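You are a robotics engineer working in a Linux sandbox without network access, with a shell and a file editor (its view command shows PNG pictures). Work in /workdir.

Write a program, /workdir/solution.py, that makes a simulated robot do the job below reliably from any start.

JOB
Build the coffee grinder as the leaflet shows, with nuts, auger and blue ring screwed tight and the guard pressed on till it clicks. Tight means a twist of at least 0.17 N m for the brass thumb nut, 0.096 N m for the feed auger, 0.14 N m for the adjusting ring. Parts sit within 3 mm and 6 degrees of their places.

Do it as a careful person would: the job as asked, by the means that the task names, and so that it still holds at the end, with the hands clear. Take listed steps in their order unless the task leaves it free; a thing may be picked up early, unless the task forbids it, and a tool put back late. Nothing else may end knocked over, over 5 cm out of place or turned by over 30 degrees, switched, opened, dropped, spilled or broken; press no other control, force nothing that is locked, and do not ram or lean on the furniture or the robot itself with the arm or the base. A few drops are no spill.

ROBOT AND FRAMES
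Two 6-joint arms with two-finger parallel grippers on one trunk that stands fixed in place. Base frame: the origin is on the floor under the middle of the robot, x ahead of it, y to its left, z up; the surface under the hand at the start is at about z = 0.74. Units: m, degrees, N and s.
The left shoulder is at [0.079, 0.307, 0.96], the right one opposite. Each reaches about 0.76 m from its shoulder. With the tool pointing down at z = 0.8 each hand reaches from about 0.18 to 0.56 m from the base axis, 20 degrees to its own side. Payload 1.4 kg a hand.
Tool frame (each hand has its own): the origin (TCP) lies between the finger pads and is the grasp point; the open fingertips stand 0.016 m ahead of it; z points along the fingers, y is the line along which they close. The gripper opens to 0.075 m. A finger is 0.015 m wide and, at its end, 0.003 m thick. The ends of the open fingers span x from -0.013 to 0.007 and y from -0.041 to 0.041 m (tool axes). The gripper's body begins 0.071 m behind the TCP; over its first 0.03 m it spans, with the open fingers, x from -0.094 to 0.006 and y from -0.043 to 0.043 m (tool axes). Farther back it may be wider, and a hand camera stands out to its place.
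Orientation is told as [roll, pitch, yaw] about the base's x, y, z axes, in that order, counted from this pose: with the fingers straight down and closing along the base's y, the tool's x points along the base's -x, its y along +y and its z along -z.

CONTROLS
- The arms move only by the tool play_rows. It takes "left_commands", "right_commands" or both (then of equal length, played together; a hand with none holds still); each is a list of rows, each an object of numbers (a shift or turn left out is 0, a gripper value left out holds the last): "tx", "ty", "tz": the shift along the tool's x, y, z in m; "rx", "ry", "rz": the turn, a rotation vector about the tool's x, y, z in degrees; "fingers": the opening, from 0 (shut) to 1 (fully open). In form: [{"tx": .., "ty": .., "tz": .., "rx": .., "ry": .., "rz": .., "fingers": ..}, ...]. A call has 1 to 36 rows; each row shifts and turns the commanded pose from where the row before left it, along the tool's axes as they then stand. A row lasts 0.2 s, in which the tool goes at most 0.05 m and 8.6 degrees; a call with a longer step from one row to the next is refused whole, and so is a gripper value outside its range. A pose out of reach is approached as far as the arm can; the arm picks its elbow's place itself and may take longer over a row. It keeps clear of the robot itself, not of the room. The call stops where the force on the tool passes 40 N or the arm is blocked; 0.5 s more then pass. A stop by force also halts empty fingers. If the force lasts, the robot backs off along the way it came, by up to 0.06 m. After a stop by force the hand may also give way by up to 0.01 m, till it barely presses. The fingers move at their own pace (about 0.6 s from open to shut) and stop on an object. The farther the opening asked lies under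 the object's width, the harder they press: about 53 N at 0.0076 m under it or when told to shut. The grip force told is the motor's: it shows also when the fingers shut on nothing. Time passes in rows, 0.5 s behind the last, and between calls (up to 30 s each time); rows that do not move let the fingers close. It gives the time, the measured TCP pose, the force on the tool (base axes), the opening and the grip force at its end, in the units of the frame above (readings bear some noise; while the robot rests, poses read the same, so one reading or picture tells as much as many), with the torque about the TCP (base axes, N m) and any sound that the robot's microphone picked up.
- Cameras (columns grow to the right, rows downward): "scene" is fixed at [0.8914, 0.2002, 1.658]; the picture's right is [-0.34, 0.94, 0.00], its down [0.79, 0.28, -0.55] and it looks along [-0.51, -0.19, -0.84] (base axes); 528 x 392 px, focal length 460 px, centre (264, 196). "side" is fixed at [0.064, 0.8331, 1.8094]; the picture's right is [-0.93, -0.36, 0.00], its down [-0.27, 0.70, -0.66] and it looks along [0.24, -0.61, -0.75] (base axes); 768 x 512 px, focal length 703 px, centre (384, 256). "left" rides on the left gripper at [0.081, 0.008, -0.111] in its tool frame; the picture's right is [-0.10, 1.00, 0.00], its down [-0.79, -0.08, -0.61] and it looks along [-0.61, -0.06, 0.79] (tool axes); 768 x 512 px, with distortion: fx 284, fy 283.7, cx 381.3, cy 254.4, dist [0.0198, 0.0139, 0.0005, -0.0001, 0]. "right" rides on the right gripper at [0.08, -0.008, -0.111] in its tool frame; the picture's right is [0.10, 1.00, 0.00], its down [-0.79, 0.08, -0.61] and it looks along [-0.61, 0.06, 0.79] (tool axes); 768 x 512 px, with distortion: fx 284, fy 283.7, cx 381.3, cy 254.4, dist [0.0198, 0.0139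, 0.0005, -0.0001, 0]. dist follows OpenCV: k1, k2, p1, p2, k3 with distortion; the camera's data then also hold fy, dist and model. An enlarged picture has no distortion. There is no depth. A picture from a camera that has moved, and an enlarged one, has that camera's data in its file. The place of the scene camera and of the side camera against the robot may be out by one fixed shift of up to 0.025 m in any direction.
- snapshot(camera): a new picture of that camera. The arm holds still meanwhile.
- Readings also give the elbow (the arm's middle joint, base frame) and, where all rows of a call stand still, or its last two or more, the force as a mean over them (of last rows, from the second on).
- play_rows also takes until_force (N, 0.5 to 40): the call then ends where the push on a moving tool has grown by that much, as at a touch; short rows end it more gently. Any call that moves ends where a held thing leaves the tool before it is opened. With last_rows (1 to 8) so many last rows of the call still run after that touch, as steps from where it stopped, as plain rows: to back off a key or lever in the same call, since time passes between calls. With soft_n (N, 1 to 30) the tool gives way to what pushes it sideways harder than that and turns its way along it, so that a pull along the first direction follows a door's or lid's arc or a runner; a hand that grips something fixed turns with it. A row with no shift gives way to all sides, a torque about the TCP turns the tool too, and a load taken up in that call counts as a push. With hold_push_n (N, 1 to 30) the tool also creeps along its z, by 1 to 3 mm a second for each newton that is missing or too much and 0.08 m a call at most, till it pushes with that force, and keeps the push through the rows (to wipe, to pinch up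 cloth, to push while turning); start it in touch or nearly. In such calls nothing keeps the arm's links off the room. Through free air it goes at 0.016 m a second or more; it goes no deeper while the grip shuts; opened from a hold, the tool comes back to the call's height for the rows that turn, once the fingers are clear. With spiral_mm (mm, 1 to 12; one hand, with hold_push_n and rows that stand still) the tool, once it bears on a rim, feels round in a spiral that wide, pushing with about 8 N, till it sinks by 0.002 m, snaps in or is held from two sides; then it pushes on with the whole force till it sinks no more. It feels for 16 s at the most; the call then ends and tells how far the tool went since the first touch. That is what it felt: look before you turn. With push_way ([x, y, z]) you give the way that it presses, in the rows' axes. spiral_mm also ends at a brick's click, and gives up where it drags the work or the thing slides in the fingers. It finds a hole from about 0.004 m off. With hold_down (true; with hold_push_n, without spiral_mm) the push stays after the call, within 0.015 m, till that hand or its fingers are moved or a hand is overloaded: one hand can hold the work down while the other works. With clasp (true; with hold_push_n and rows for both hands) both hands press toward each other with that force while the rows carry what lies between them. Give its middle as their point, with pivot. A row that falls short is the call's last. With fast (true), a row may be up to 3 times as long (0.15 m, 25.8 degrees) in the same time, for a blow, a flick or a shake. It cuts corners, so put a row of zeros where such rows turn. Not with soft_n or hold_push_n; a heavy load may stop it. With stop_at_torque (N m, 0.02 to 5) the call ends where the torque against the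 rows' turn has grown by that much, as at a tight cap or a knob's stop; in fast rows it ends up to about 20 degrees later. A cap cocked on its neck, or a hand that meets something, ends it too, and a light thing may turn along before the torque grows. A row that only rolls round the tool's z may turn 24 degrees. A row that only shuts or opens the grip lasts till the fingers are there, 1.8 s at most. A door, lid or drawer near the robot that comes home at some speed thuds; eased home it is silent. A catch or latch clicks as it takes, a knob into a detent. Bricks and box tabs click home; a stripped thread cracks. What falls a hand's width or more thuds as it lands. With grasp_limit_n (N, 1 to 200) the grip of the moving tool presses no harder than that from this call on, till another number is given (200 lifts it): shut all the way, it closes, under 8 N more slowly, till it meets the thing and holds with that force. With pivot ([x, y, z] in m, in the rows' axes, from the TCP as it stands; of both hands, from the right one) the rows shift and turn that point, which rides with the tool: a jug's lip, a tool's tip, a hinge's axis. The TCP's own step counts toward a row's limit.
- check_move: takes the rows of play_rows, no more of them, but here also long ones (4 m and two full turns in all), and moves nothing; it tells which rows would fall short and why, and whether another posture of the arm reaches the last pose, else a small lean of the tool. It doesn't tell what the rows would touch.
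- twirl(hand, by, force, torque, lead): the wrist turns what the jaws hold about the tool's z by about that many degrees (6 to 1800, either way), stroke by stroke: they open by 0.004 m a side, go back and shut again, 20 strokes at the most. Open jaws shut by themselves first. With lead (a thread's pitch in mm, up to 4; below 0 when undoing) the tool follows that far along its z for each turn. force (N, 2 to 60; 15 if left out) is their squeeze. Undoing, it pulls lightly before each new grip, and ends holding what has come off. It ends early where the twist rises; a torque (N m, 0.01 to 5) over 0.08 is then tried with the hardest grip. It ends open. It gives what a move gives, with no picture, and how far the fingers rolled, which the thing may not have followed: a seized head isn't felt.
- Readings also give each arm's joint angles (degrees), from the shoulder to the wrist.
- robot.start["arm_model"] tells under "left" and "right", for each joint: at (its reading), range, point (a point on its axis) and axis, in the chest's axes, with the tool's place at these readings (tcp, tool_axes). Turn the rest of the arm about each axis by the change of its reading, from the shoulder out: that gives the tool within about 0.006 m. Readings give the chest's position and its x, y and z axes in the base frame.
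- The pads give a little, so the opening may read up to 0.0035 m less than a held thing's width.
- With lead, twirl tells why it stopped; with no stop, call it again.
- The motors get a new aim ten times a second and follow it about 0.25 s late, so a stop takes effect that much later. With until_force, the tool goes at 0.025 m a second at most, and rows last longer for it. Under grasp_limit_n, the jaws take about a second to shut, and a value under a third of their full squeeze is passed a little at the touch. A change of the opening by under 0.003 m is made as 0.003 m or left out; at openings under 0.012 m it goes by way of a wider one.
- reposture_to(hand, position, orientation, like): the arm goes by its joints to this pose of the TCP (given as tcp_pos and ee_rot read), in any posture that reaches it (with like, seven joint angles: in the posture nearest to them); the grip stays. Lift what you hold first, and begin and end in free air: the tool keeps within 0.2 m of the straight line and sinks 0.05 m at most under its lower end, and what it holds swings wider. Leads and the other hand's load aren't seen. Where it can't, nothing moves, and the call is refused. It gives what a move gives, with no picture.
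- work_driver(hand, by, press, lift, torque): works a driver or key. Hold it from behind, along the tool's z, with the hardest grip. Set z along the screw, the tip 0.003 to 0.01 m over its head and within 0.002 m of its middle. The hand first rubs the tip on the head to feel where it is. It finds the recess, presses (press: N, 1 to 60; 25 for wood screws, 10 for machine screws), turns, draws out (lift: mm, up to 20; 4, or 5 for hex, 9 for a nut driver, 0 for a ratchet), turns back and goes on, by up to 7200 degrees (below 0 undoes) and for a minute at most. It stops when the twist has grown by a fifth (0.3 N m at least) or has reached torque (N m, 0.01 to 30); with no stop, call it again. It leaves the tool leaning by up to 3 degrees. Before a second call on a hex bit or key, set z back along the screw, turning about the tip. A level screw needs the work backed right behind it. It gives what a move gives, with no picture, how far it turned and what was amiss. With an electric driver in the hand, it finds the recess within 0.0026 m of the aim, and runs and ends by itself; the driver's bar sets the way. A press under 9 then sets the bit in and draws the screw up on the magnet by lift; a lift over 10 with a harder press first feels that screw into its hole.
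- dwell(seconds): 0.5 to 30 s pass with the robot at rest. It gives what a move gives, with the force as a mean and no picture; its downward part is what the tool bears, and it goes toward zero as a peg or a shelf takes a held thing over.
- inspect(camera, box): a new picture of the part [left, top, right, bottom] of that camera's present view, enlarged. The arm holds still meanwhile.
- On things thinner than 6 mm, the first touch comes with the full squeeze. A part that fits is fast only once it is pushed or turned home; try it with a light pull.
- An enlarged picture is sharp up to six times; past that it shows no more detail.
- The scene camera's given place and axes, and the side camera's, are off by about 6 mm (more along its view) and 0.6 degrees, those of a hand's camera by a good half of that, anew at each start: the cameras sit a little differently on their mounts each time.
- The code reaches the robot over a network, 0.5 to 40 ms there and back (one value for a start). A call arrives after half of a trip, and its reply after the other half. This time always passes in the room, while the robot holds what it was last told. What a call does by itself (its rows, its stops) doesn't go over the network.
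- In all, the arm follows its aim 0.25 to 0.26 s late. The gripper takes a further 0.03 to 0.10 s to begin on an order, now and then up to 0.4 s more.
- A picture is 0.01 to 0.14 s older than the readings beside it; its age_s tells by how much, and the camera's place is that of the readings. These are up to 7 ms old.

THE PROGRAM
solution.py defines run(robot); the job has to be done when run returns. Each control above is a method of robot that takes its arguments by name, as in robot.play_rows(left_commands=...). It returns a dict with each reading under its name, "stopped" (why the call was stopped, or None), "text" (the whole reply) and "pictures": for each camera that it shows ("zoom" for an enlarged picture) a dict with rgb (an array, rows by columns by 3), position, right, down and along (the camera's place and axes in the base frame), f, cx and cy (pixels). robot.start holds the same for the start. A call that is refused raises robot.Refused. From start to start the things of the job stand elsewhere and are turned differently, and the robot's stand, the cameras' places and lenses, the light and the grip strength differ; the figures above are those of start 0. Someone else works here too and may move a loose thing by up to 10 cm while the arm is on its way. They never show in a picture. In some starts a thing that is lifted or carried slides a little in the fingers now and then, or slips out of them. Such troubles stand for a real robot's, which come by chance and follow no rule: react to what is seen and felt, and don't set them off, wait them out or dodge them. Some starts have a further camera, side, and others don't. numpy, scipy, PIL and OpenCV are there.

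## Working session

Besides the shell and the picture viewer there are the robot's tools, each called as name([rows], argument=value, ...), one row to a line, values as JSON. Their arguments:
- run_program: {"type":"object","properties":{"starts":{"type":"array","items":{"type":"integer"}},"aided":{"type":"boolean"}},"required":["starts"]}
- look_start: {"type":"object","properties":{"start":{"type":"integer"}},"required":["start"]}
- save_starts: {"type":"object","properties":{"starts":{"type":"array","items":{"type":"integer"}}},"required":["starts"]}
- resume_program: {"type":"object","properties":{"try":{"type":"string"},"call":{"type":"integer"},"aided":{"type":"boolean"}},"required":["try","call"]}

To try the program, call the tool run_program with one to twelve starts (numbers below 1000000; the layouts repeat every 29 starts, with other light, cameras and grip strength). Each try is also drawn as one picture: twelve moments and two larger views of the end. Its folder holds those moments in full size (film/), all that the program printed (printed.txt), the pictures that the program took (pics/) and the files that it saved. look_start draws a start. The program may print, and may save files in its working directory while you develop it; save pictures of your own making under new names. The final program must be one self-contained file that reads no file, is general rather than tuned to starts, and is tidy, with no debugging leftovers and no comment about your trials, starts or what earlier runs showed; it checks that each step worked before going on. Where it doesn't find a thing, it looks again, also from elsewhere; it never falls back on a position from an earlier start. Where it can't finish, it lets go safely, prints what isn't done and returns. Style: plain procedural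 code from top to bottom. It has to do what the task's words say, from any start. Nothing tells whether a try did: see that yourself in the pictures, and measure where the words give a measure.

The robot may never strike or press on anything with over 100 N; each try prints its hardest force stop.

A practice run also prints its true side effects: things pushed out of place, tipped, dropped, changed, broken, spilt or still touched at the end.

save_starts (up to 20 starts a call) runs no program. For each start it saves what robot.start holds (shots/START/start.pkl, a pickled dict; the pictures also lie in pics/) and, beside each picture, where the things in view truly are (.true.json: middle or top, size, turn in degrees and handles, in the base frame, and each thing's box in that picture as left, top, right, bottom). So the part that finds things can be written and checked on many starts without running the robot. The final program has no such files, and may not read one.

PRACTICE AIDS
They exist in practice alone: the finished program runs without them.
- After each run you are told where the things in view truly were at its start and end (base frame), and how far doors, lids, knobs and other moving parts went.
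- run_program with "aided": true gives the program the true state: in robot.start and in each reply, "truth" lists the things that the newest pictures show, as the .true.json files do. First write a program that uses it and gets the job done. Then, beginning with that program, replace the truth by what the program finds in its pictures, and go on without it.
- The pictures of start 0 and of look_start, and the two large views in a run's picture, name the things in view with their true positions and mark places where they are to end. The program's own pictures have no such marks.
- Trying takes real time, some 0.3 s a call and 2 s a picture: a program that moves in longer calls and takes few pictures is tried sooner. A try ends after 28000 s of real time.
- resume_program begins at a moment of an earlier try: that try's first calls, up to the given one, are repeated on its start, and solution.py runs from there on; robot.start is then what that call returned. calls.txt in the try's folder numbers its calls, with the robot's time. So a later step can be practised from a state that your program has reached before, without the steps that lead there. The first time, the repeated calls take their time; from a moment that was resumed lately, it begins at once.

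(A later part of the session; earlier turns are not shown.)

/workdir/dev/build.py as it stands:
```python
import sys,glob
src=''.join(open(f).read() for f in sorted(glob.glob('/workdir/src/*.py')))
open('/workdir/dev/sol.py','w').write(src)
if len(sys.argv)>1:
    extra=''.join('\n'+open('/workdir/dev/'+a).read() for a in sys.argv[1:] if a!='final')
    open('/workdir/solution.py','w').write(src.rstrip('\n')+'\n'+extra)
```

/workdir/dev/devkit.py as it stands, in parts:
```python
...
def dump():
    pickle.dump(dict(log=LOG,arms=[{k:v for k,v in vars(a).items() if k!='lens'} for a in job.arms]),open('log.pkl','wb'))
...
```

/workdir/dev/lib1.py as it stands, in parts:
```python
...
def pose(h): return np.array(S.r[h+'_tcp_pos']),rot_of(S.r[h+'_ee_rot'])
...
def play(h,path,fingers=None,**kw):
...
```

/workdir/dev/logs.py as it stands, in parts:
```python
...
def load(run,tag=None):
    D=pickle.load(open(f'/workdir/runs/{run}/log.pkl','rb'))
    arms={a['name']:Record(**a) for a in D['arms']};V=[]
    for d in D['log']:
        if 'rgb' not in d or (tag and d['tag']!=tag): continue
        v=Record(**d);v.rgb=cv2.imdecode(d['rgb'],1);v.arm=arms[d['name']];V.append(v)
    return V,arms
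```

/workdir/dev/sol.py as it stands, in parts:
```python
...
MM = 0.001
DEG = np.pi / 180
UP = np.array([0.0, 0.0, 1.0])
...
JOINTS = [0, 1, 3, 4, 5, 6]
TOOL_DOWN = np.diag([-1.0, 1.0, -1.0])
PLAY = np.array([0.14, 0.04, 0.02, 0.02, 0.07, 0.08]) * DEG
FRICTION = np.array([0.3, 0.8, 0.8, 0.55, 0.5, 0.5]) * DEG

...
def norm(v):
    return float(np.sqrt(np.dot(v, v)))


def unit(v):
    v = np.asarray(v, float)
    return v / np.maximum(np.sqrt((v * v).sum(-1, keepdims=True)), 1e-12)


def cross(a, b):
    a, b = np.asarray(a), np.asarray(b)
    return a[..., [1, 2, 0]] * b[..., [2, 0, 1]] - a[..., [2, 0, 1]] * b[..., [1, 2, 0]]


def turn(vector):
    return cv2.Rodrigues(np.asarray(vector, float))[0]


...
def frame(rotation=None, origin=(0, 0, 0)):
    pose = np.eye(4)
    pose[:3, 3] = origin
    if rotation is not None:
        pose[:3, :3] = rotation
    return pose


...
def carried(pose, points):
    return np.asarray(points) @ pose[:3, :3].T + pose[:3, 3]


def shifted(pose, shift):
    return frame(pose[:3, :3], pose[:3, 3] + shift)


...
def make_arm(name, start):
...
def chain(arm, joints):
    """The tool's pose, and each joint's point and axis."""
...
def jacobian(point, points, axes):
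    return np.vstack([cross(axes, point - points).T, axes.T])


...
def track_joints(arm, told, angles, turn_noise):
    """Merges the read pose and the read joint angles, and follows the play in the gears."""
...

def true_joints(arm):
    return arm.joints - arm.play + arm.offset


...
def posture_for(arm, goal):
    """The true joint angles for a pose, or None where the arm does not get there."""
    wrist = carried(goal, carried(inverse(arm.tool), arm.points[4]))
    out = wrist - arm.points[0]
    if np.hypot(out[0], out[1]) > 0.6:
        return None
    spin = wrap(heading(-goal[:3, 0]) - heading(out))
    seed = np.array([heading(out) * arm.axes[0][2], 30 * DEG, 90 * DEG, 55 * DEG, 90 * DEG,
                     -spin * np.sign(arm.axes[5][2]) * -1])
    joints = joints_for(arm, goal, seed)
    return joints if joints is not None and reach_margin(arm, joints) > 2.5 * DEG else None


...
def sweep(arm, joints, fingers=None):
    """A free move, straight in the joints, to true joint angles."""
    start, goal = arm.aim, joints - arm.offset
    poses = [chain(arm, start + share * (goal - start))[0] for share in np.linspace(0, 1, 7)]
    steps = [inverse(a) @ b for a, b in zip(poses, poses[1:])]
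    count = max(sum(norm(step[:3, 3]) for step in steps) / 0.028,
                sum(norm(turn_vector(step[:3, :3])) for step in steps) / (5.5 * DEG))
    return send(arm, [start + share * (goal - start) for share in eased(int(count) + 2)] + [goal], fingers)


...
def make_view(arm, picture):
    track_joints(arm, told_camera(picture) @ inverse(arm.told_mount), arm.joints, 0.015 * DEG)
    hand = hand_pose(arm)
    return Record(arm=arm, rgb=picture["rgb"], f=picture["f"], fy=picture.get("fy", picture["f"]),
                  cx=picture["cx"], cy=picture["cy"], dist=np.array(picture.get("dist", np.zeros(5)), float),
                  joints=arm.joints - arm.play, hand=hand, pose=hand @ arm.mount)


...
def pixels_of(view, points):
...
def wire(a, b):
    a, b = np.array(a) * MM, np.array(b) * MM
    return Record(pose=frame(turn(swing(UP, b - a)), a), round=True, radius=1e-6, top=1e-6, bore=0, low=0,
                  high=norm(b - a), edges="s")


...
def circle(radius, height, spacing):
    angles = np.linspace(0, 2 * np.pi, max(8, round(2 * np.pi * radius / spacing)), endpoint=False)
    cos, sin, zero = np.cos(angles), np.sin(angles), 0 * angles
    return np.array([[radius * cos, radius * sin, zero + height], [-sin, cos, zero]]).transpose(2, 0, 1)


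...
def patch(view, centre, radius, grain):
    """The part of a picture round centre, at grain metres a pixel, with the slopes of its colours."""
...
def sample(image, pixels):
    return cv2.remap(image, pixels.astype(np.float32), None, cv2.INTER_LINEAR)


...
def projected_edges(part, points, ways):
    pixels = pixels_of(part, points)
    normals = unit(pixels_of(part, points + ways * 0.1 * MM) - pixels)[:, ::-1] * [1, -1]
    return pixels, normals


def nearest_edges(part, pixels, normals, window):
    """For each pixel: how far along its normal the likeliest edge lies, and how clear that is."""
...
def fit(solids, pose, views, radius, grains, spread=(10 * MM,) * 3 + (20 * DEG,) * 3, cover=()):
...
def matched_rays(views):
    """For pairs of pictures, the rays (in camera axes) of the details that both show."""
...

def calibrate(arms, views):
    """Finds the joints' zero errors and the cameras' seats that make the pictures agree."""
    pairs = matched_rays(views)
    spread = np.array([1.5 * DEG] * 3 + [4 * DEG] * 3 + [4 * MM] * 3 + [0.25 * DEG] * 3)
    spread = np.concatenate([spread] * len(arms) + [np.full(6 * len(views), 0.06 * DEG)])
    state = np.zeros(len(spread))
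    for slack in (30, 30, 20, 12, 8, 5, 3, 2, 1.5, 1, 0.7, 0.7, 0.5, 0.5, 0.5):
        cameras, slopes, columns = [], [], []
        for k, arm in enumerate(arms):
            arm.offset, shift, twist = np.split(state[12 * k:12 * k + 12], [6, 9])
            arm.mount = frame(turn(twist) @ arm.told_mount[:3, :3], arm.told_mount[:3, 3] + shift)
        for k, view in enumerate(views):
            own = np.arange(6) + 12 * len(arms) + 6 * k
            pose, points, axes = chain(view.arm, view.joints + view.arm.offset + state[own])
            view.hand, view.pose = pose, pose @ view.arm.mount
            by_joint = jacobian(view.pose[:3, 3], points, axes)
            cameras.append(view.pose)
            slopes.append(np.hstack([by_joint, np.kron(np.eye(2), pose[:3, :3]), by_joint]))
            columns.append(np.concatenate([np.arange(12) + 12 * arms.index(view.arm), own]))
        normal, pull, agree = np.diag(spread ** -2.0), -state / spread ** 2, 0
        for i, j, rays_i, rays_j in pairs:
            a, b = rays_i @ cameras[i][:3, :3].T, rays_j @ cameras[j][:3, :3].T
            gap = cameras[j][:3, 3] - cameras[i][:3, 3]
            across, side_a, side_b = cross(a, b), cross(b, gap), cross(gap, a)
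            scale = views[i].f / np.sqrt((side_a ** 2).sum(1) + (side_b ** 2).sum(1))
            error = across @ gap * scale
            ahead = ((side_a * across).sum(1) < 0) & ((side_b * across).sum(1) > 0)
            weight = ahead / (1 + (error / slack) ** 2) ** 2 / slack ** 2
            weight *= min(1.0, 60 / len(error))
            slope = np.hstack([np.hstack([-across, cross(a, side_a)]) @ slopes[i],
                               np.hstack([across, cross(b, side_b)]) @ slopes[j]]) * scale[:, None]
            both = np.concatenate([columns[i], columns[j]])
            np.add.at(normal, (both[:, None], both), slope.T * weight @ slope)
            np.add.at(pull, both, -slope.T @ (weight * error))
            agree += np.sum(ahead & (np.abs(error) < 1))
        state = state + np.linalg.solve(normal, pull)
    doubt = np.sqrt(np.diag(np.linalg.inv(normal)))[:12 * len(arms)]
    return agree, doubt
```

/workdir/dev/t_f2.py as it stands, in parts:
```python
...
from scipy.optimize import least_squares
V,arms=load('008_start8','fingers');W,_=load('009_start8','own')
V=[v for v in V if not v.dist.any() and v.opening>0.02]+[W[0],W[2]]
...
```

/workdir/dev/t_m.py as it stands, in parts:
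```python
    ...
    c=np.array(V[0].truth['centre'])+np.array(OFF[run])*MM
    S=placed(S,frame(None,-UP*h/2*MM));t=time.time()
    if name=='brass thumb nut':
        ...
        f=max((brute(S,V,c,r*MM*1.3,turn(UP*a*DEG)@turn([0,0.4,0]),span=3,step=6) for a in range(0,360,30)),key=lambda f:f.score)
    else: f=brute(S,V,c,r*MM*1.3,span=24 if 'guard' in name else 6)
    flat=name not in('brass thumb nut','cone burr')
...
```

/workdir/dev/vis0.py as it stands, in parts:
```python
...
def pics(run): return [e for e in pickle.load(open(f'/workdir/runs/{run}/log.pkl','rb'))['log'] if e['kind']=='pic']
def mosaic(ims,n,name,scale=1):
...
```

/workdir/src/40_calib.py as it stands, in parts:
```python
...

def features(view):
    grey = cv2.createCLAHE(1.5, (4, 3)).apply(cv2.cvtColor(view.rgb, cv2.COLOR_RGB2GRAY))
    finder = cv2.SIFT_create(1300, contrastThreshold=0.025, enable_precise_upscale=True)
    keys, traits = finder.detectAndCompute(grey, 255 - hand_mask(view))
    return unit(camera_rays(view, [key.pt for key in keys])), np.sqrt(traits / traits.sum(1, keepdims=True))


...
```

View /workdir/pics/v.png

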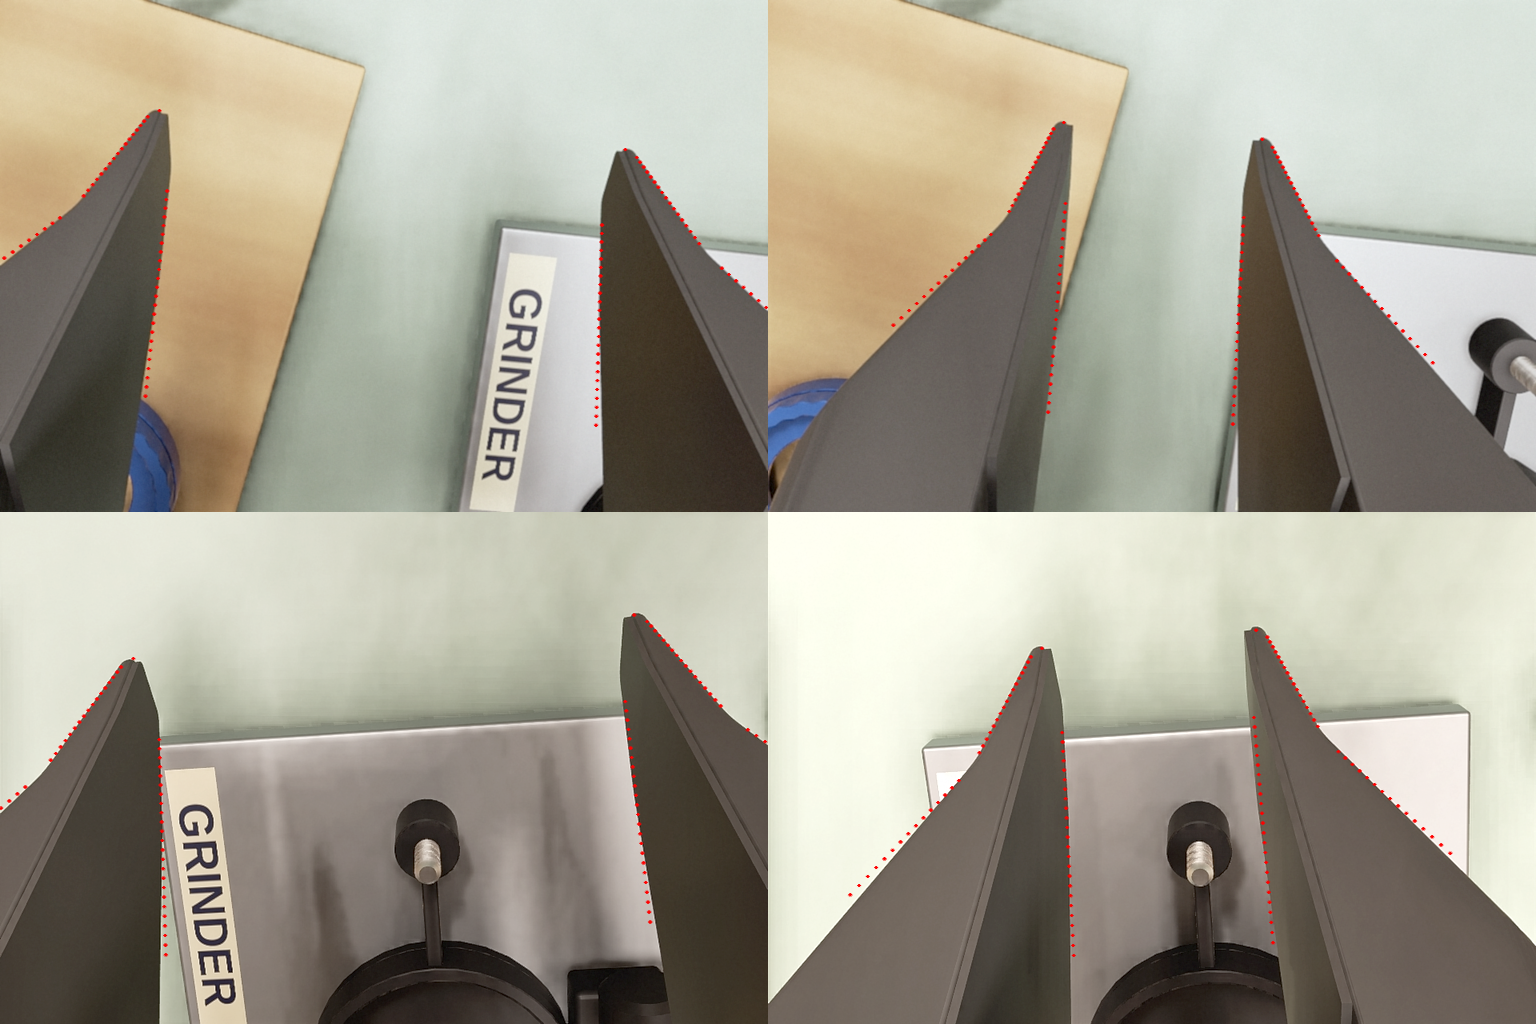

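```bash
cd /workdir/dev; cat >> meas.py <<'E'
def icp(fn,x,sig,parts,windows=(5,4,3,2,2,1.5,1.5,1,1,1),eps=1e-2):
    """fn(x) -> per part (points, ways) in world; x in mm/deg"""
    x=np.array(x,float);x0=x.copy();sig=np.array(sig,float)
    for w in windows:
        L=fn(x);M=[]
        for p,(P,T) in zip(parts,L):
            px,n=projected_edges(p,P,T);off,c=nearest_edges(p,px,n,w);c=c*(sample(p.free,px[None])[0]>0)
            M.append((px,n,off,c/(1+(off/w)**2)**2/w**2))
        J=[]
        for k in range(len(x)):
            y=x.copy();y[k]+=eps
            J.append(np.concatenate([((pixels_of(p,P)-m[0])*m[1]).sum(1)/eps for p,(P,T),m in zip(parts,fn(y),M)]))
        J=np.array(J).T;off=np.concatenate([m[2] for m in M]);wt=np.concatenate([m[3] for m in M])
        N=J.T*wt@J+np.diag(sig**-2.);x+=np.linalg.solve(N,J.T@(wt*off)-(x-x0)/sig**2)
    return x,np.sqrt(np.diag(np.linalg.inv(N))),np.sqrt((wt*off**2).sum()/wt.sum())
def seg(a,b,n):
    a,b=np.array(a)*MM,np.array(b)*MM;return a+(np.arange(n)[:,None]+.5)/n*(b-a),np.tile(unit(b-a),(n,1))
E
cat > t_f3.py <<'E'
from meas import *
V,arms=load('008_start8','fingers');W,_=load('009_start8','own')
V=[v for v in V if not v.dist.any() and v.opening>0.005]+[W[0],W[2]]
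for v in V: v.pose=v.arm.told_mount;v.hidden=[]
parts=[patch(v,np.zeros(3),0.1,0.2*MM) for v in V]
def lines(g,o):
    S=[]
    for s in (-1,1):
        P=lambda x,y,z:(x,s*(y+o/2/MM),z)
        S+=[seg(P(6,g[0],14),P(6,g[1],-8),20),seg(P(6,g[2],-15),P(6,g[3],-35),20),seg(P(-8,g[4],13.5),P(-32,g[5],-12),20),seg(P(5.2,0.2,15.6),P(5.2,1.6,15.6),4),seg(P(4,g[6],16),P(-4,g[7],16),6)]
    return np.vstack([s[0] for s in S]),np.vstack([s[1] for s in S])
def fn(x):
    out=[]
    for v in V:
        y=x[8:14] if v.name=='right' else x[14:20];T=frame(turn(y[3:]*DEG),y[:3]*MM);P,W=lines(x[:8],v.opening);out.append((carried(T,P),W@T[:3,:3].T))
    return out
x,d,r=icp(fn,[2.4,6.2,8,16.5,0,0.5,0,0, -1.2,1.3,2.2,0,0,0, 4,.4,-5.7,0,0,0],[2]*8+([5]*3+[.2]*3)*2,parts,(8,6,5,4,3,2,2,1.5,1,1,1))
print(x,d,r,sep='\n')
ims=[]
for v,(P,W) in zip(V,fn(x)):
    im=v.rgb.copy()
    for q in pixels_of(v,P): cv2.circle(im,tuple(np.int32(q*16)),16,(255,0,0),-1,cv2.LINE_AA,4)
    ims.append(im[60:400])
mosaic([ims[i] for i in (0,3,4,6)],2,'v')
E
python3 t_f3.py
```

```text
[ 2.93  6.81  8.71 17.08 -0.01  0.99  0.21  0.2  -2.08  1.42  4.66  0.05 -0.07 -0.2   3.18  0.24 -3.39  0.36  0.32 -0.14]
[0.04 0.04 0.06 0.09 0.04 0.03 0.05 0.05 0.07 0.02 0.14 0.03 0.13 0.05 0.06 0.02 0.13 0.03 0.13 0.05]
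0.3479612084483367
```

View /workdir/pics/v.png

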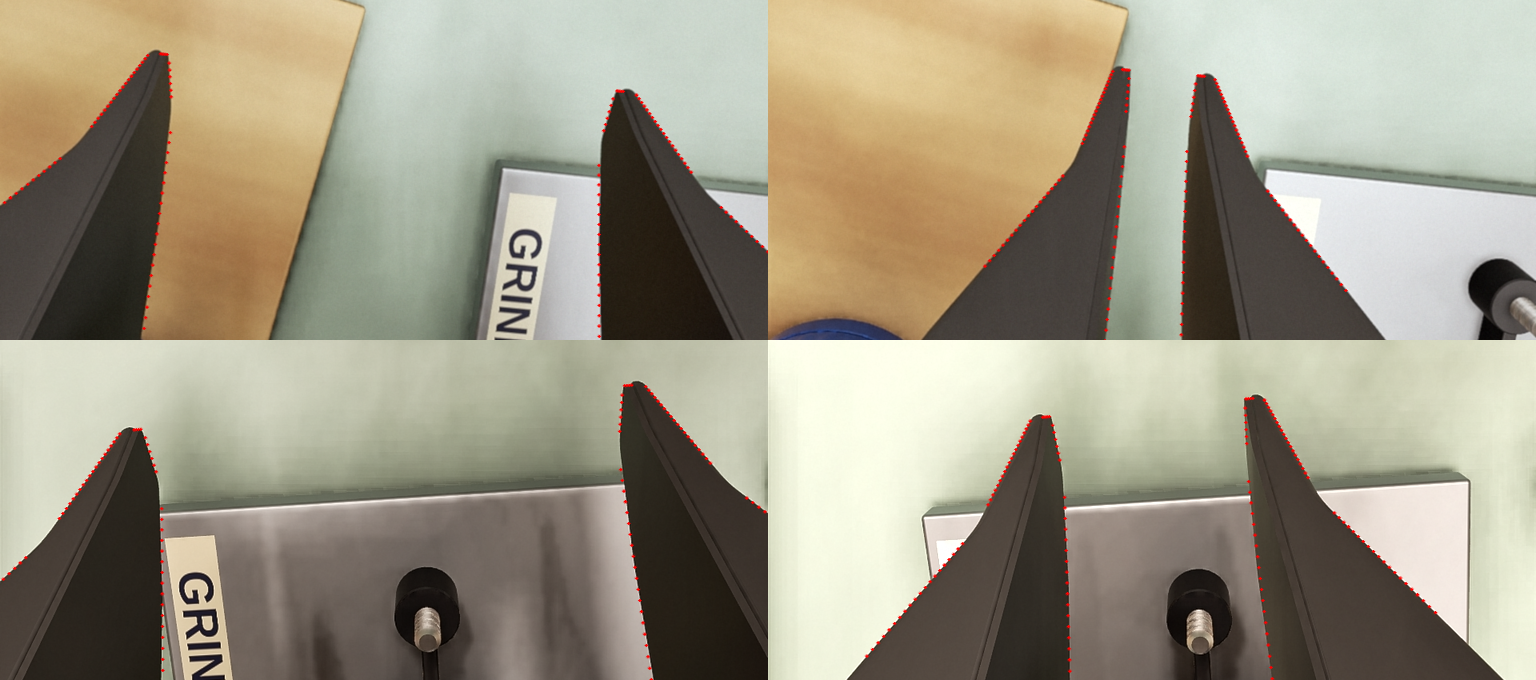

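```bash
cd /workdir && python3 - <<'E'
s=open('src/40_calib.py').read()
s=s.replace('''def features(view):''','''def finger_outline(opening):
    ends = np.array([[(6, 2.93, 14), (6, 6.81, -8)], [(6, 8.71, -15), (6, 17.08, -35)],
                     [(-8, 0, 13.5), (-32, 1, -12)], [(4, 0.2, 16), (-4, 0.2, 16)],
                     [(5.2, 0.2, 15.6), (5.2, 1.6, 15.6)]]) + [0, opening / MM / 2, 0]
    return [wire(*pair * [1, side, 1]) for pair in ends for side in (-1, 1)]


def seat_camera(arm, views):
    """The fingers alone stay sharp in the mean of the pictures; they tell where the camera sits."""
    mean = np.mean([view.rgb for view in views], 0, dtype=np.float32)
    view = Record(**{**vars(arm.lens), "rgb": mean, "pose": arm.told_mount, "hidden": []})
    spread = (6 * MM,) * 3 + (0.02 * DEG,) * 3
    found = fit(finger_outline(0.075), np.eye(4), [view], 0.09, (3, 1.5, 0.8, 0.5, 0.4), spread)
    arm.seat = -found.pose[:3, 3] - arm.told_mount[:3, :2] @ found.shifts[0]
    return found.score


def features(view):''',1)
open('src/40_calib.py','w').write(s)
E
python3 dev/build.py; cd dev; cat > t_f4.py <<'E'
from meas import *
for run in ['008_start8','008_start13','008_start20','008_start23','008_start26']+[f'009_start{s}' for s in (31,35,42,45,50,51)]:
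    V,arms=load(run,'cal')
    for a in arms.values():
        W=[v for v in V if v.arm is a];a.lens=W[0]
        s=seat_camera(a,W);print(run,a.name,'%.2f'%s,a.seat/MM,'|%.1f|'%(norm(a.seat)/MM),(a.mount-a.told_mount)[:3,3]/MM)
S=[]
for s in range(29):
    start=pickle.load(open(f'/workdir/shots/{s}/start.pkl','rb'))
    for h in ('right','left'):
        a=make_arm(h,start);a.lens=make_view(a,start['pictures'][h])
        if seat_camera(a,[a.lens])>0.6: S.append(a.seat/MM)
S=np.array(S);print(len(S),S.mean(0),S.std(0),np.sort(np.linalg.norm(S,axis=1)))
E
python3 t_f4.py
```

```text
008_start8 right 0.89 [ 1.76 -1.36 -3.22] |3.9| [ 4.23 -2.02 -7.51]
008_start8 left 0.86 [-3.34 -0.25  4.44] |5.6| [-0.46  0.3   1.55]
008_start13 right 0.91 [ 2.39 -4.35  0.35] |5.0| [ 2.9  -3.76 -5.96]
008_start13 left 0.87 [ 1.57 -0.09  5.51] |5.7| [ 3.27  0.55 -0.06]
008_start20 right 0.94 [ 6.69 -2.32 -4.08] |8.2| [ 7.56 -2.36 -7.09]
008_start20 left 0.88 [ 0.35 -3.8  -0.12] |3.8| [ 3.2  -2.57 -3.7 ]
008_start23 right 0.89 [5.46 0.07 5.69] |7.9| [6.24 0.6  0.52]
008_start23 left 0.93 [ 0.05  1.4  -3.69] |4.0| [ 1.06  1.83 -7.21]
008_start26 right 0.91 [-2.39 -2.64  1.65] |3.9| [-1.07 -2.76 -3.53]
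008_start26 left 0.94 [-2.64  2.46 -1.86] |4.1| [-0.74  2.92 -5.76]
009_start31 right 0.88 [ 1.37 -0.72  2.15] |2.6| [0. 0. 0.]
009_start31 left 0.82 [ 5.25  3.48 -2.41] |6.7| [0. 0. 0.]
009_start35 right 0.93 [-0.21 -2.62  2.  ] |3.3| [0. 0. 0.]
009_start35 left 0.90 [-0.24 -0.42 -5.91] |5.9| [0. 0. 0.]
009_start42 right 0.94 [4.96 1.5  0.59] |5.2| [0. 0. 0.]
009_start42 left 0.91 [8.1  0.78 0.64] |8.2| [0. 0. 0.]
009_start45 right 0.91 [-6.64 -1.54  5.34] |8.7| [0. 0. 0.]
009_start45 left 0.89 [ 7.08 -1.53 -2.85] |7.8| [0. 0. 0.]
009_start50 right 0.92 [ 4.46 -1.4  -2.53] |5.3| [0. 0. 0.]
009_start50 left 0.88 [ 2.02  2.13 -5.73] |6.4| [0. 0. 0.]
009_start51 right 0.85 [ 1.12 -0.48  0.06] |1.2| [0. 0. 0.]
009_start51 left 0.89 [-1.93  0.11  0.57] |2.0| [0. 0. 0.]
57 [-0.18 -0.09  0.61] [3.37 2.23 3.44] [ 1.25  1.42  1.91  1.99  2.34  2.53  2.69  2.85  2.86  2.98  3.35  3.45  3.59  3.66  3.67  3.71  3.86  3.87  4.01  4.05  4.08  4.17  4.27  4.34  4.44  4.46  4.56  4.62
  4.68  4.77  4.91  4.95  4.98  5.19  5.3   5.47  5.5   5.56  5.61  5.61  5.77  5.79  5.84  6.12  6.17  6.28  6.31  6.82  6.97  7.09  7.58  7.98  8.19  8.26  8.97  9.68
 11.18]/workdir/dev/sol.py:414: RuntimeWarning: invalid value encountered in log
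  tone = cv2.GaussianBlur(np.log(rgb + np.float32(25)), (0, 0), 0.8)
```

```bash
cd /workdir && sed -i 's/np.log(rgb + np.float32(25))/np.log(np.maximum(rgb, 0) + np.float32(25))/' src/34_fit.py && python3 dev/build.py && cd dev && cat > t_flex.py <<'E'
from meas import *
from vis0 import pics
import os
def data(run):
    f=f'/tmp/pairs_{run}.pkl'
    if os.path.exists(f): return pickle.load(open(f,'rb'))
    if run.startswith('007'):
        s=run.split('start')[1];L=pics(run);start=pickle.load(open(f'/workdir/shots/{s}/start.pkl','rb'))
        A=[make_arm(h,start) for h in ('right','left')];V=[]
        for e in L:
            a=A[e['h']=='left'];h=a.name
            track_joints(a,frame(Rotation.from_euler('xyz',e['r'][h+'_ee_rot'],degrees=True).as_matrix()@TOOL_DOWN,e['r'][h+'_tcp_pos']),np.radians(e['r'][h+'_joint angles'])[JOINTS],0.04*DEG)
            V.append(make_view(a,e['pic']));V[-1].play=a.play.copy()
        V=V[0:20]+V[30:50]
    else:
        V,arms=load(run,'cal');A=[arms['right'],arms['left']]
    for a in A:
        W=[v for v in V if v.arm is a];a.lens=W[0];seat_camera(a,W)
    pairs=matched_rays(V)
    for v in V: v.rgb=None
    pickle.dump((A,V,pairs),open(f,'wb'));return A,V,pairs
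def basis(arm,q):
    pose,P,Ax=chain(arm,q);com=carried(pose,[-0.035,0,-0.12]);m=lambda j,p:Ax[j]@cross(p-P[j],-UP)
    masses=[(0.8,(P[1]+P[2])/2,1),(0.7,P[2],1),(0.5,(P[2]+P[3])/2,2),(0.5,P[3],2),(0.4,P[4],3),(0.9,com,5)]
    tau=np.array([sum(9.81*w*m(j,p) for w,p,last in masses if j<=last) for j in range(6)])
    return np.diag(tau)[:,1:5]*DEG,tau
def cal(arms,views,pairs,seat_sig=0.3,flex_sig=0.3,flex0=np.zeros(4),own_sig=0.06):
    n=16;spread=np.array([2*DEG]*3+[4*DEG]*3+[seat_sig*MM]*3+[0.3*DEG]*3+list(np.ones(4)*flex_sig))
    spread=np.concatenate([spread]*2+[np.full(6*len(views),own_sig*DEG)]);state=np.zeros(len(spread))
    B=[basis(v.arm,v.joints)[0] for v in views]
    for slack in (30,30,20,12,8,5,3,2,1.5,1,0.7,0.7,0.5,0.5,0.5):
        cameras,slopes,columns=[],[],[]
        for k,arm in enumerate(arms):
            arm.offset,shift,twist,arm.flex=np.split(state[n*k:n*k+n],[6,9,12]);arm.flex=arm.flex+flex0
            arm.mount=frame(turn(twist))@shifted(arm.told_mount,arm.seat+shift)
        for k,view in enumerate(views):
            own=np.arange(6)+2*n+6*k
            pose,points,axes=chain(view.arm,view.joints+view.arm.offset+state[own]+B[k]@view.arm.flex)
            view.pose=pose@view.arm.mount;J=jacobian(view.pose[:3,3],points,axes);cameras.append(view.pose)
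            slopes.append(np.hstack([J,np.vstack([pose[:3,:3],np.zeros((3,3))]),jacobian(view.pose[:3,3],pose[:3,3],pose[:3,:3].T),J@B[k],J]))
            columns.append(np.concatenate([np.arange(n)+n*(view.arm.name=='left'),own]))
        normal,pull,agree=np.diag(spread**-2.0),-state/spread**2,0;cost=0
        for i,j,rays_i,rays_j in pairs:
            a,b=rays_i@cameras[i][:3,:3].T,rays_j@cameras[j][:3,:3].T;gap=cameras[j][:3,3]-cameras[i][:3,3]
            across,side_a,side_b=cross(a,b),cross(b,gap),cross(gap,a)
            scale=views[i].f/np.sqrt((side_a**2).sum(1)+(side_b**2).sum(1));error=across@gap*scale
            ahead=((side_a*across).sum(1)<0)&((side_b*across).sum(1)>0)
            weight=ahead/(1+(error/slack)**2)**2/slack**2*min(1.0,60/len(error))
            slope=np.hstack([np.hstack([-across,cross(a,side_a)])@slopes[i],np.hstack([across,cross(b,side_b)])@slopes[j]])*scale[:,None]
            both=np.concatenate([columns[i],columns[j]])
            np.add.at(normal,(both[:,None],both),slope.T*weight@slope);np.add.at(pull,both,-slope.T@(weight*error));agree+=np.sum(ahead&(np.abs(error)<0.5))
        state=state+np.linalg.solve(normal,pull)
    u=np.array([DEG]*6+[MM]*3+[DEG]*3+[1]*4)
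    return state[:2*n].reshape(2,n)/u,np.sqrt(np.diag(np.linalg.inv(normal)))[:n]/u,state[2*n:].reshape(-1,6).std(0)/DEG,agree
RUNS=['007_start0','007_start8','007_start23']+[f'009_start{s}' for s in (31,35,42,45,50,51)]
if __name__=='__main__':
  for run in RUNS:
    A,V,pairs=data(run);x,d,own,ag=cal(A,V,pairs,seat_sig=3)
    print(run,ag,'own',own);print(x)
  print(d);print(np.array([basis(v.arm,v.joints)[1] for v in V[2:12]]))
E
python3 t_flex.py
```

```text
007_start0 48552 own [0.09 0.04 0.04 0.04 0.04 0.03]
[[ 2.06  0.48 -1.42 -6.49 -1.76  4.27  0.14  0.39 -1.25  0.32  0.28  0.02 -0.01  0.25 -0.11  0.6 ]
 [-2.74  0.23 -1.51  0.6   1.34 -1.92  0.52  0.24 -1.41 -0.24  0.31  0.01  0.05  0.19  0.31  0.42]]
007_start8 33549 own [0.05 0.03 0.02 0.02 0.03 0.03]
[[ 0.6   0.25 -0.92 -0.22  1.86 -2.53 -0.54  0.5  -1.85 -0.11  0.1  -0.02  0.03  0.16  0.24  0.33]
 [-0.04  0.59 -0.59  0.07 -0.89 -0.2  -0.08  0.01 -0.18 -0.42 -0.36  0.    0.01  0.03  0.24  0.2 ]]
007_start23 22112 own [0.08 0.03 0.03 0.02 0.04 0.04]
[[ 0.61  0.51 -1.33  2.12  1.32 -2.56 -0.52  0.68 -1.18 -0.16 -0.03 -0.02  0.03  0.25  0.13  0.39]
 [-0.12  0.76 -0.48  2.9  -0.28 -0.13 -0.62 -0.18 -1.1  -0.   -0.04  0.    0.02  0.06  0.17  0.41]]
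009_start31 2568 own [0.04 0.03 0.03 0.02 0.04 0.03]
[[ 0.08 -1.52 -1.33 -0.52 -2.91  6.44 -1.07  0.28 -3.08 -0.04 -0.11  0.03  0.09  0.11  0.37  0.58]
 [-1.76 -1.12 -1.01  1.77 -2.31 -0.34 -0.47  1.1  -3.95 -0.28 -0.1  -0.01  0.09  0.03  0.27  0.3 ]]
009_start35 2942 own [0.03 0.04 0.03 0.02 0.07 0.02]
[[-3.9  -0.26 -0.27  3.38 -3.06 -0.54 -0.17 -0.25 -2.3  -0.06 -0.49 -0.    0.07  0.08  0.4   0.47]
 [ 2.56 -0.6  -1.06 -3.01  0.15 -0.56 -0.09 -0.23 -2.97  0.18  0.52  0.    0.07  0.13  0.07  0.6 ]]
009_start42 2344 own [0.03 0.02 0.02 0.02 0.03 0.03]
[[-0.57  0.55 -0.86  2.69 -0.01  0.93 -1.03  0.04 -1.25  0.32  0.19  0.    0.05  0.13  0.43  0.29]
 [ 0.62  0.24 -0.98  0.97 -0.26 -0.97  0.18  0.49 -2.14  0.06 -0.16  0.    0.04  0.14  0.33  0.32]]
009_start45 3447 own [0.03 0.02 0.02 0.01 0.04 0.03]
[[ 1.14 -0.66 -0.72 -3.73  1.    1.95  0.11  0.19 -2.54 -0.22  0.17  0.01  0.05  0.19  0.38  0.54]
 [-0.7   0.03 -1.42 -1.24 -0.2   2.59  0.38  0.85 -2.31  0.19  0.05 -0.02  0.04  0.16  0.2   0.41]]
009_start50 2514 own [0.04 0.02 0.02 0.02 0.04 0.03]
[[ 0.58  1.02 -1.26  0.95  0.99 -0.16 -0.38 -0.51 -1.06  0.3   0.3   0.    0.01  0.12  0.58  0.44]
 [ 0.51  0.68 -1.18  1.07  2.08  0.52  0.53  0.09 -1.54  0.32 -0.27 -0.    0.01  0.18  0.41  0.39]]
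009_start51 2280 own [0.03 0.02 0.02 0.02 0.04 0.03]
[[ 0.23  0.57 -1.65  1.36  0.11 -4.15 -0.59 -0.2  -2.25 -0.01  0.32 -0.02  0.03  0.18  0.3   0.56]
 [-0.71 -0.37 -0.77  1.55 -1.73  0.91  0.44  0.22 -2.16  0.14 -0.1  -0.01  0.06  0.15  0.24  0.36]]
[0.11 0.38 0.83 0.47 0.07 0.31 0.45 0.4  1.23 0.05 0.05 0.3  0.03 0.15 0.19 0.23]
[[ 0.    7.84  4.98 -0.02 -0.03 -0.  ]
 [ 0.   10.53  5.34  0.26  0.01 -0.  ]
 [ 0.    9.35  5.54  0.52 -0.07  0.02]
 [ 0.    9.11  5.38  0.36  0.09 -0.01]
 [ 0.   10.8   5.75  0.7   0.06 -0.01]
 [ 0.   11.81  5.47  0.42 -0.09  0.01]
 [ 0.   10.13  5.18  0.12 -0.08 -0.  ]
 [ 0.   10.95  5.39  0.32 -0.1   0.02]
 [ 0.    9.47  5.18  0.14  0.07  0.  ]
 [ 0.    7.25  4.55 -0.2   0.15 -0.01]]
```

```bash
cd /workdir
python3 - <<'E'
import re
s=open('src/00_head.py').read()
s=s.replace("FRICTION =","FLEX = np.array([0.03, 0.045, 0.15, 0.3, 0.45, 0.4]) * DEG\nFRICTION =")
open('src/00_head.py','w').write(s)
s=open('src/20_arm.py').read()
i=s.index('def true_joints')
s=s[:i]+'''def sag(arm, joints):
    """How far the links bend under their weight."""
    pose, points, axes = chain(arm, joints)
    moments = np.zeros(6)
    for centre, weight, count in ((points[2], 11, 2), ((points[2] + points[3]) / 2, 5, 3), (points[3], 5, 3),
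                                  (points[4], 4, 4), (carried(pose, [-0.035, 0, -0.12]), 9, 6)):
        moments[:count] -= weight * cross(axes, centre - points)[:count, 2]
    return FLEX * moments


def true_joints(arm):
    return arm.joints - arm.play + arm.offset + sag(arm, arm.joints)


def motor_joints(arm, joints):
    return joints - arm.offset - sag(arm, joints - arm.offset)


def hand_pose(arm):
    return chain(arm, true_joints(arm))[0]
'''
open('src/20_arm.py','w').write(s)
s=open('src/40_calib.py').read()
s=s.replace("[(5.2, 0.2, 15.6), (5.2, 1.6, 15.6)]]) + [0, opening / MM / 2, 0]","[(5.2, 0.2, 15.6), (5.2, 1.6, 15.6)]]) + [0, opening / MM / 2, -0.5]")
s=s.replace("    arm.seat = -found.pose[:3, 3] - arm.told_mount[:3, :2] @ found.shifts[0]\n","    arm.seat = shifted(arm.told_mount, -found.pose[:3, 3] - arm.told_mount[:3, :2] @ found.shifts[0])\n")
i=s.index('def calibrate')
s=s[:i]+'''def calibrate(arms, views):
    """Finds the joints' zero errors and the cameras' tilts that make the pictures agree."""
    for arm in arms:
        seat_camera(arm, [view for view in views if view.arm is arm])
    pairs = matched_rays(views)
    spread = np.concatenate([[2, 1.5, 1.5, 4, 4, 4, 0.3, 0.3, 0.3]] * 2 + [np.full(6 * len(views), 0.05)]) * DEG
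    state = np.zeros(len(spread))
    bent = [view.joints + sag(view.arm, view.joints) for view in views]
    for slack in (30, 30, 20, 12, 8, 5, 3, 2, 1.5, 1, 0.7, 0.7, 0.5, 0.5, 0.5):
        slopes, columns = [], []
        for k, arm in enumerate(arms):
            arm.offset, arm.mount = state[9 * k:9 * k + 6], frame(turn(state[9 * k + 6:9 * k + 9])) @ arm.seat
        for k, view in enumerate(views):
            own = np.arange(6) + 18 + 6 * k
            view.hand, points, axes = chain(view.arm, bent[k] + view.arm.offset + state[own])
            view.pose = view.hand @ view.arm.mount
            by_joint = jacobian(view.pose[:3, 3], points, axes)
            by_tilt = jacobian(view.pose[:3, 3], view.hand[:3, 3], view.hand[:3, :3].T)
            slopes.append(np.hstack([by_joint, by_tilt, by_joint]))
            columns.append(np.concatenate([np.arange(9) + 9 * (view.arm is arms[1]), own]))
        normal, pull, agree = np.diag(spread ** -2.0), -state / spread ** 2, 0
        for i, j, rays_i, rays_j in pairs:
            a, b = rays_i @ views[i].pose[:3, :3].T, rays_j @ views[j].pose[:3, :3].T
            gap = views[j].pose[:3, 3] - views[i].pose[:3, 3]
            across, side_a, side_b = cross(a, b), cross(b, gap), cross(gap, a)
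            scale = views[i].f / np.sqrt((side_a ** 2).sum(1) + (side_b ** 2).sum(1))
            error = across @ gap * scale
            ahead = ((side_a * across).sum(1) < 0) & ((side_b * across).sum(1) > 0)
            weight = ahead / (1 + (error / slack) ** 2) ** 2 / slack ** 2 * min(1.0, 60 / len(error))
            slope = np.hstack([np.hstack([-across, cross(a, side_a)]) @ slopes[i],
                               np.hstack([across, cross(b, side_b)]) @ slopes[j]]) * scale[:, None]
            both = np.concatenate([columns[i], columns[j]])
            np.add.at(normal, (both[:, None], both), slope.T * weight @ slope)
            np.add.at(pull, both, -slope.T @ (weight * error))
            agree += np.sum(ahead & (np.abs(error) < 1))
        state = state + np.linalg.solve(normal, pull)
    return agree
'''
open('src/40_calib.py','w').write(s)
s=open('src/25_move.py').read()
s=s.replace("-spin * np.sign(arm.axes[5][2]) * -1])","spin * arm.axes[5][2]])").replace("start, goal = arm.aim, joints - arm.offset","start, goal = arm.aim, motor_joints(arm, joints)")
open('src/25_move.py','w').write(s)
E
python3 dev/build.py; cd dev; cat > logs.py <<'E'
import sys,os; sys.path.insert(0,'/workdir/dev')
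from sol import *
from vis0 import mosaic,pickle
import vis0
truth=lambda s: vis0.truth(s%29)
np.set_printoptions(precision=2,suppress=True,linewidth=170)
def load(run,tag=None,cal=None):
    D=pickle.load(open(f'/workdir/runs/{run}/log.pkl','rb'))
    arms={a['name']:Record(**a) for a in D['arms']};V=[]
    if cal is None: cal=int(run[:3])<10
    f=f'/workdir/runs/{run}/cal.pkl'
    if cal and not os.path.exists(f):
        W,A=load(run,'cal',False);A=[A['right'],A['left']]
        for a in A: a.lens=[v for v in W if v.arm is a][0]
        print(run,'agree',calibrate(A,W),*[a.offset/DEG for a in A])
        pickle.dump(({a.name:(a.offset,a.mount) for a in A},[(v.hand,v.pose) for v in W]),open(f,'wb'))
    if cal:
        C,P=pickle.load(open(f,'rb'));P=iter(P)
        for n,a in arms.items(): a.offset,a.mount=C[n]
    for d in D['log']:
        if 'rgb' not in d or (tag and d['tag']!=tag): continue
        v=Record(**d);v.rgb=cv2.imdecode(d['rgb'],1);v.arm=arms[d['name']];V.append(v)
        if cal:
            v.hand=chain(v.arm,v.joints+v.arm.offset+sag(v.arm,v.joints))[0];v.pose=v.hand@v.arm.mount
            if v.tag=='cal': v.hand,v.pose=next(P)
    return V,arms
E
sed -i 's/^    for v in V: v.hand=chain.*$/    pass/' tri.py
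python3 - <<'E'
from logs import *
for r in ['008_start%d'%s for s in (8,13,20,23,26)]+['009_start%d'%s for s in (31,35,42,45,50,51)]: load(r,'none')
E
sed -i "s/^OFF=.*/OFF={'008_start23':[-12,0,0],'008_start26':[-6,-12,0],'008_start20':[-9,-5,0],'008_start13':[-11,-3,0]}/; s/span=24 if 'guard' in name else 6/span=0 if 'guard' in name else 6/; s/^    S=placed(S,frame/    if 'guard' in name: c=tri([(V[k],np.array(p)*2) for k,p in ((0,(237,212)),(1,(209,65)),(3,(277,219)))])[0]-UP*0.012\n    S=placed(S,frame/" t_m.py; python3 t_m.py
```

```text
008_start8 agree 1867 [ 0.51 -0.24 -0.56 -0.28  1.69 -2.57] [-0.29  0.06 -0.68 -0.18 -0.97 -0.56]
008_start13 agree 1706 [-0.63  0.36 -0.86  2.8  -0.03  0.7 ] [ 0.68 -0.12 -1.1   1.21 -0.35 -1.34]
008_start20 agree 1862 [-0.41 -0.23 -0.03  1.86  1.62  0.13] [ 1.43 -0.38 -0.69 -0.02  1.05 -1.74]
008_start23 agree 1475 [ 0.5   0.05 -0.8   2.4   1.12 -2.37] [-0.04  0.24 -0.79  2.76 -0.45 -0.4 ]
008_start26 agree 1407 [-0.35 -0.09 -1.16  4.59  1.42  1.42] [-0.3  -0.41 -1.19  1.98 -4.65  1.28]
009_start31 agree 2907 [ 0.04 -0.45 -2.42 -0.27 -2.91  6.39] [-1.88 -0.32 -2.55  2.32 -2.33 -0.69]
009_start35 agree 3234 [-3.9  -0.01 -0.84  3.62 -3.13 -0.62] [ 2.65 -0.38 -1.49 -2.63  0.15 -0.17]
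009_start42 agree 2625 [-0.61  0.75 -1.21  2.78  0.    0.92] [ 0.63  0.21 -1.32  1.24 -0.26 -1.28]
009_start45 agree 3761 [ 1.13 -0.48 -0.65 -3.7   1.    1.96] [-0.77  0.04 -1.47 -1.21 -0.25  2.18]
009_start50 agree 2814 [ 0.62  0.54 -1.6   1.33  1.02 -0.18] [ 0.5   0.02 -1.14  1.48  2.11  0.51]
009_start51 agree 2570 [ 0.19  0.35 -1.68  1.6   0.14 -4.14] [-0.68 -0.26 -0.95  1.78 -1.75  0.79]
drive gear score 0.57 d [-0.29 -1.4  -0.59] axis [0.01 0.   1.  ] shift rms 0.39 1.3s
r10.0 z19.1 (0.74)  r4.7 z19.9 (0.87)  r30.0 z9.9 (0.74)  r8.8 z20.2 (0.59)  r0.5 z16.9 (0.56)  r9.9 z11.2 (0.53)  r26.5 z10.1 (0.28)  r3.6 z21.1 (0.60)  r27.0 z10.3 (0.29)  r10.1 z10.4 (0.55)  r1.8 z17.8 (0.41)  r0.7 z11.3 (0.32)
felt washer score 0.69 d [-0.6  -2.46  1.88] axis [0.01 0.   1.  ] shift rms 0.49 0.7s
r15.0 z5.0 (0.91)  r2.4 z3.2 (0.95)  r5.4 z5.3 (0.90)  r4.7 z4.5 (0.98)  r15.0 z0.5 (0.55)  r0.5 z7.9 (0.55)  r2.1 z6.3 (0.56)  r3.0 z7.2 (0.52)  r0.7 z-1.0 (0.40)  r1.2 z0.4 (0.38)  r3.7 z6.5 (0.56)  r10.5 z8.0 (0.27)
paddle wheel score 0.61 d [ 0.85 -1.57  0.93] axis [0.01 0.   1.  ] shift rms 0.35 0.9s
r4.9 z8.3 (0.85)  r8.9 z8.1 (0.73)  r25.0 z2.6 (0.73)  r2.5 z3.4 (0.57)  r0.5 z1.2 (0.53)  r0.8 z10.8 (0.53)  r0.5 z6.2 (0.57)  r0.5 z1.9 (0.48)  r1.3 z5.6 (0.56)  r24.8 z0.2 (0.43)  r3.7 z3.7 (0.47)  r0.7 z5.5 (0.56)
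cone burr score 0.27 d [3.63 3.76 1.75] axis [-0.35 -0.11  0.93] shift rms 0.20 1.9s
r4.6 z17.6 (0.66)  r4.4 z17.1 (0.67)  r0.5 z3.0 (0.30)  r10.0 z18.3 (0.36)  r1.6 z9.3 (0.31)  r0.5 z20.6 (0.37)  r0.5 z6.8 (0.26)  r1.3 z12.0 (0.36)  r0.8 z10.1 (0.32)  r4.6 z13.2 (0.35)  r1.5 z14.8 (0.37)  r0.7 z12.9 (0.39)
ring burr score 0.44 d [ 2.31 -1.36 -0.22] axis [0.02 0.   1.  ] shift rms 0.26 0.6s
r21.4 z24.0 (0.68)  r20.7 z23.2 (0.66)  r20.5 z24.9 (0.61)  r19.8 z24.0 (0.61)  r19.2 z24.7 (0.60)  r0.5 z21.3 (0.34)  r13.2 z13.2 (0.43)  r17.6 z24.9 (0.55)  r21.5 z1.6 (0.38)  r21.4 z2.6 (0.36)  r1.3 z14.5 (0.31)  r21.7 z22.6 (0.51)
feed auger score 0.38 d [ 3.17 -0.3   3.02] axis [ 0.   -0.01  1.  ] shift rms 0.19 0.2s
r8.1 z18.9 (0.52)  r7.6 z18.3 (0.51)  r9.0 z17.0 (0.56)  r5.6 z20.2 (0.34)  r7.4 z19.6 (0.42)  r5.6 z21.6 (0.32)  r3.3 z2.0 (0.47)  r9.4 z0.3 (0.55)  r1.4 z0.3 (0.47)  r0.5 z23.7 (0.20)  r1.9 z0.9 (0.47)  r1.9 z14.7 (0.20)
burr carrier score 0.28 d [-7.44 -5.32 -3.47] axis [0.02 0.   1.  ] shift rms 0.10 0.3s
r23.4 z18.1 (0.50)  r22.5 z17.4 (0.49)  r21.2 z19.8 (0.42)  r17.9 z24.1 (0.36)  r20.2 z16.7 (0.39)  r21.6 z0.4 (0.40)  r17.4 z24.9 (0.35)  r27.9 z18.3 (0.42)  r24.5 z20.3 (0.50)  r21.6 z19.2 (0.43)  r22.2 z14.9 (0.45)  r26.0 z19.7 (0.45)
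hopper gasket score 0.46 d [-2.04 -1.49 -1.98] axis [-0.   -0.01  1.  ] shift rms 0.39 0.7s
r24.5 z10.0 (0.68)  r17.8 z10.5 (0.76)  r23.3 z11.3 (0.58)  r18.7 z11.2 (0.60)  r19.0 z8.9 (0.49)  r24.4 z2.4 (0.50)  r24.3 z0.9 (0.51)  r24.6 z0.4 (0.52)  r17.6 z11.8 (0.56)  r23.1 z12.4 (0.39)  r19.9 z-1.6 (0.46)  r18.6 z1.0 (0.46)
adjusting ring score 0.49 d [-0.15 -1.23 -2.61] axis [ 0. -0.  1.] shift rms 0.47 1.7s
r29.3 z16.2 (0.92)  r18.0 z11.0 (0.99)  r25.0 z15.5 (0.85)  r25.8 z16.5 (0.77)  r17.4 z9.3 (0.74)  r24.9 z11.5 (0.65)  r29.4 z8.5 (0.60)  r29.6 z9.4 (0.55)  r28.3 z6.7 (0.61)  r29.9 z12.2 (0.51)  r23.6 z2.4 (0.51)  r29.2 z0.5 (0.51)
finger guard score 0.42 d [0.27 0.55 2.76] axis [ 0.02 -0.01  1.  ] shift rms 0.33 0.9s
r20.3 z8.0 (0.62)  r28.5 z8.1 (0.61)  r4.8 z23.1 (0.53)  r8.2 z19.2 (0.63)  r29.1 z7.2 (0.63)  r7.8 z20.1 (0.59)  r18.9 z6.4 (0.60)  r18.4 z5.2 (0.55)  r4.2 z24.1 (0.37)  r7.7 z3.6 (0.44)  r7.9 z4.7 (0.44)  r1.3 z18.5 (0.27)
short spring score 0.53 d [ 0.64  1.47 -1.41] axis [ 0.01 -0.    1.  ] shift rms 0.16 0.8s
r5.0 z14.1 (0.74)  r3.3 z14.0 (0.79)  r2.3 z12.7 (0.79)  r3.9 z13.1 (0.79)  r4.8 z8.5 (0.69)  r5.0 z6.0 (0.66)  r5.4 z0.8 (0.65)  r5.1 z9.2 (0.65)  r1.0 z-0.6 (0.69)  r1.4 z16.5 (0.69)  r1.5 z15.3 (0.71)  r5.0 z10.3 (0.66)
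brass thumb nut score 0.45 d [ 0.89  3.42 -0.13] axis [-0.89  0.46  0.02] shift rms 0.23 1.0s
r12.3 z4.0 (0.67)  r11.4 z14.6 (0.58)  r4.0 z5.4 (0.47)  r0.5 z3.8 (0.49)  r1.3 z15.6 (0.50)  r1.2 z0.1 (0.60)  r6.9 z-0.0 (0.64)  r7.5 z0.3 (0.60)  r0.8 z13.7 (0.37)  r2.3 z15.2 (0.48)  r3.0 z-0.0 (0.61)  r3.6 z14.8 (0.43)
```

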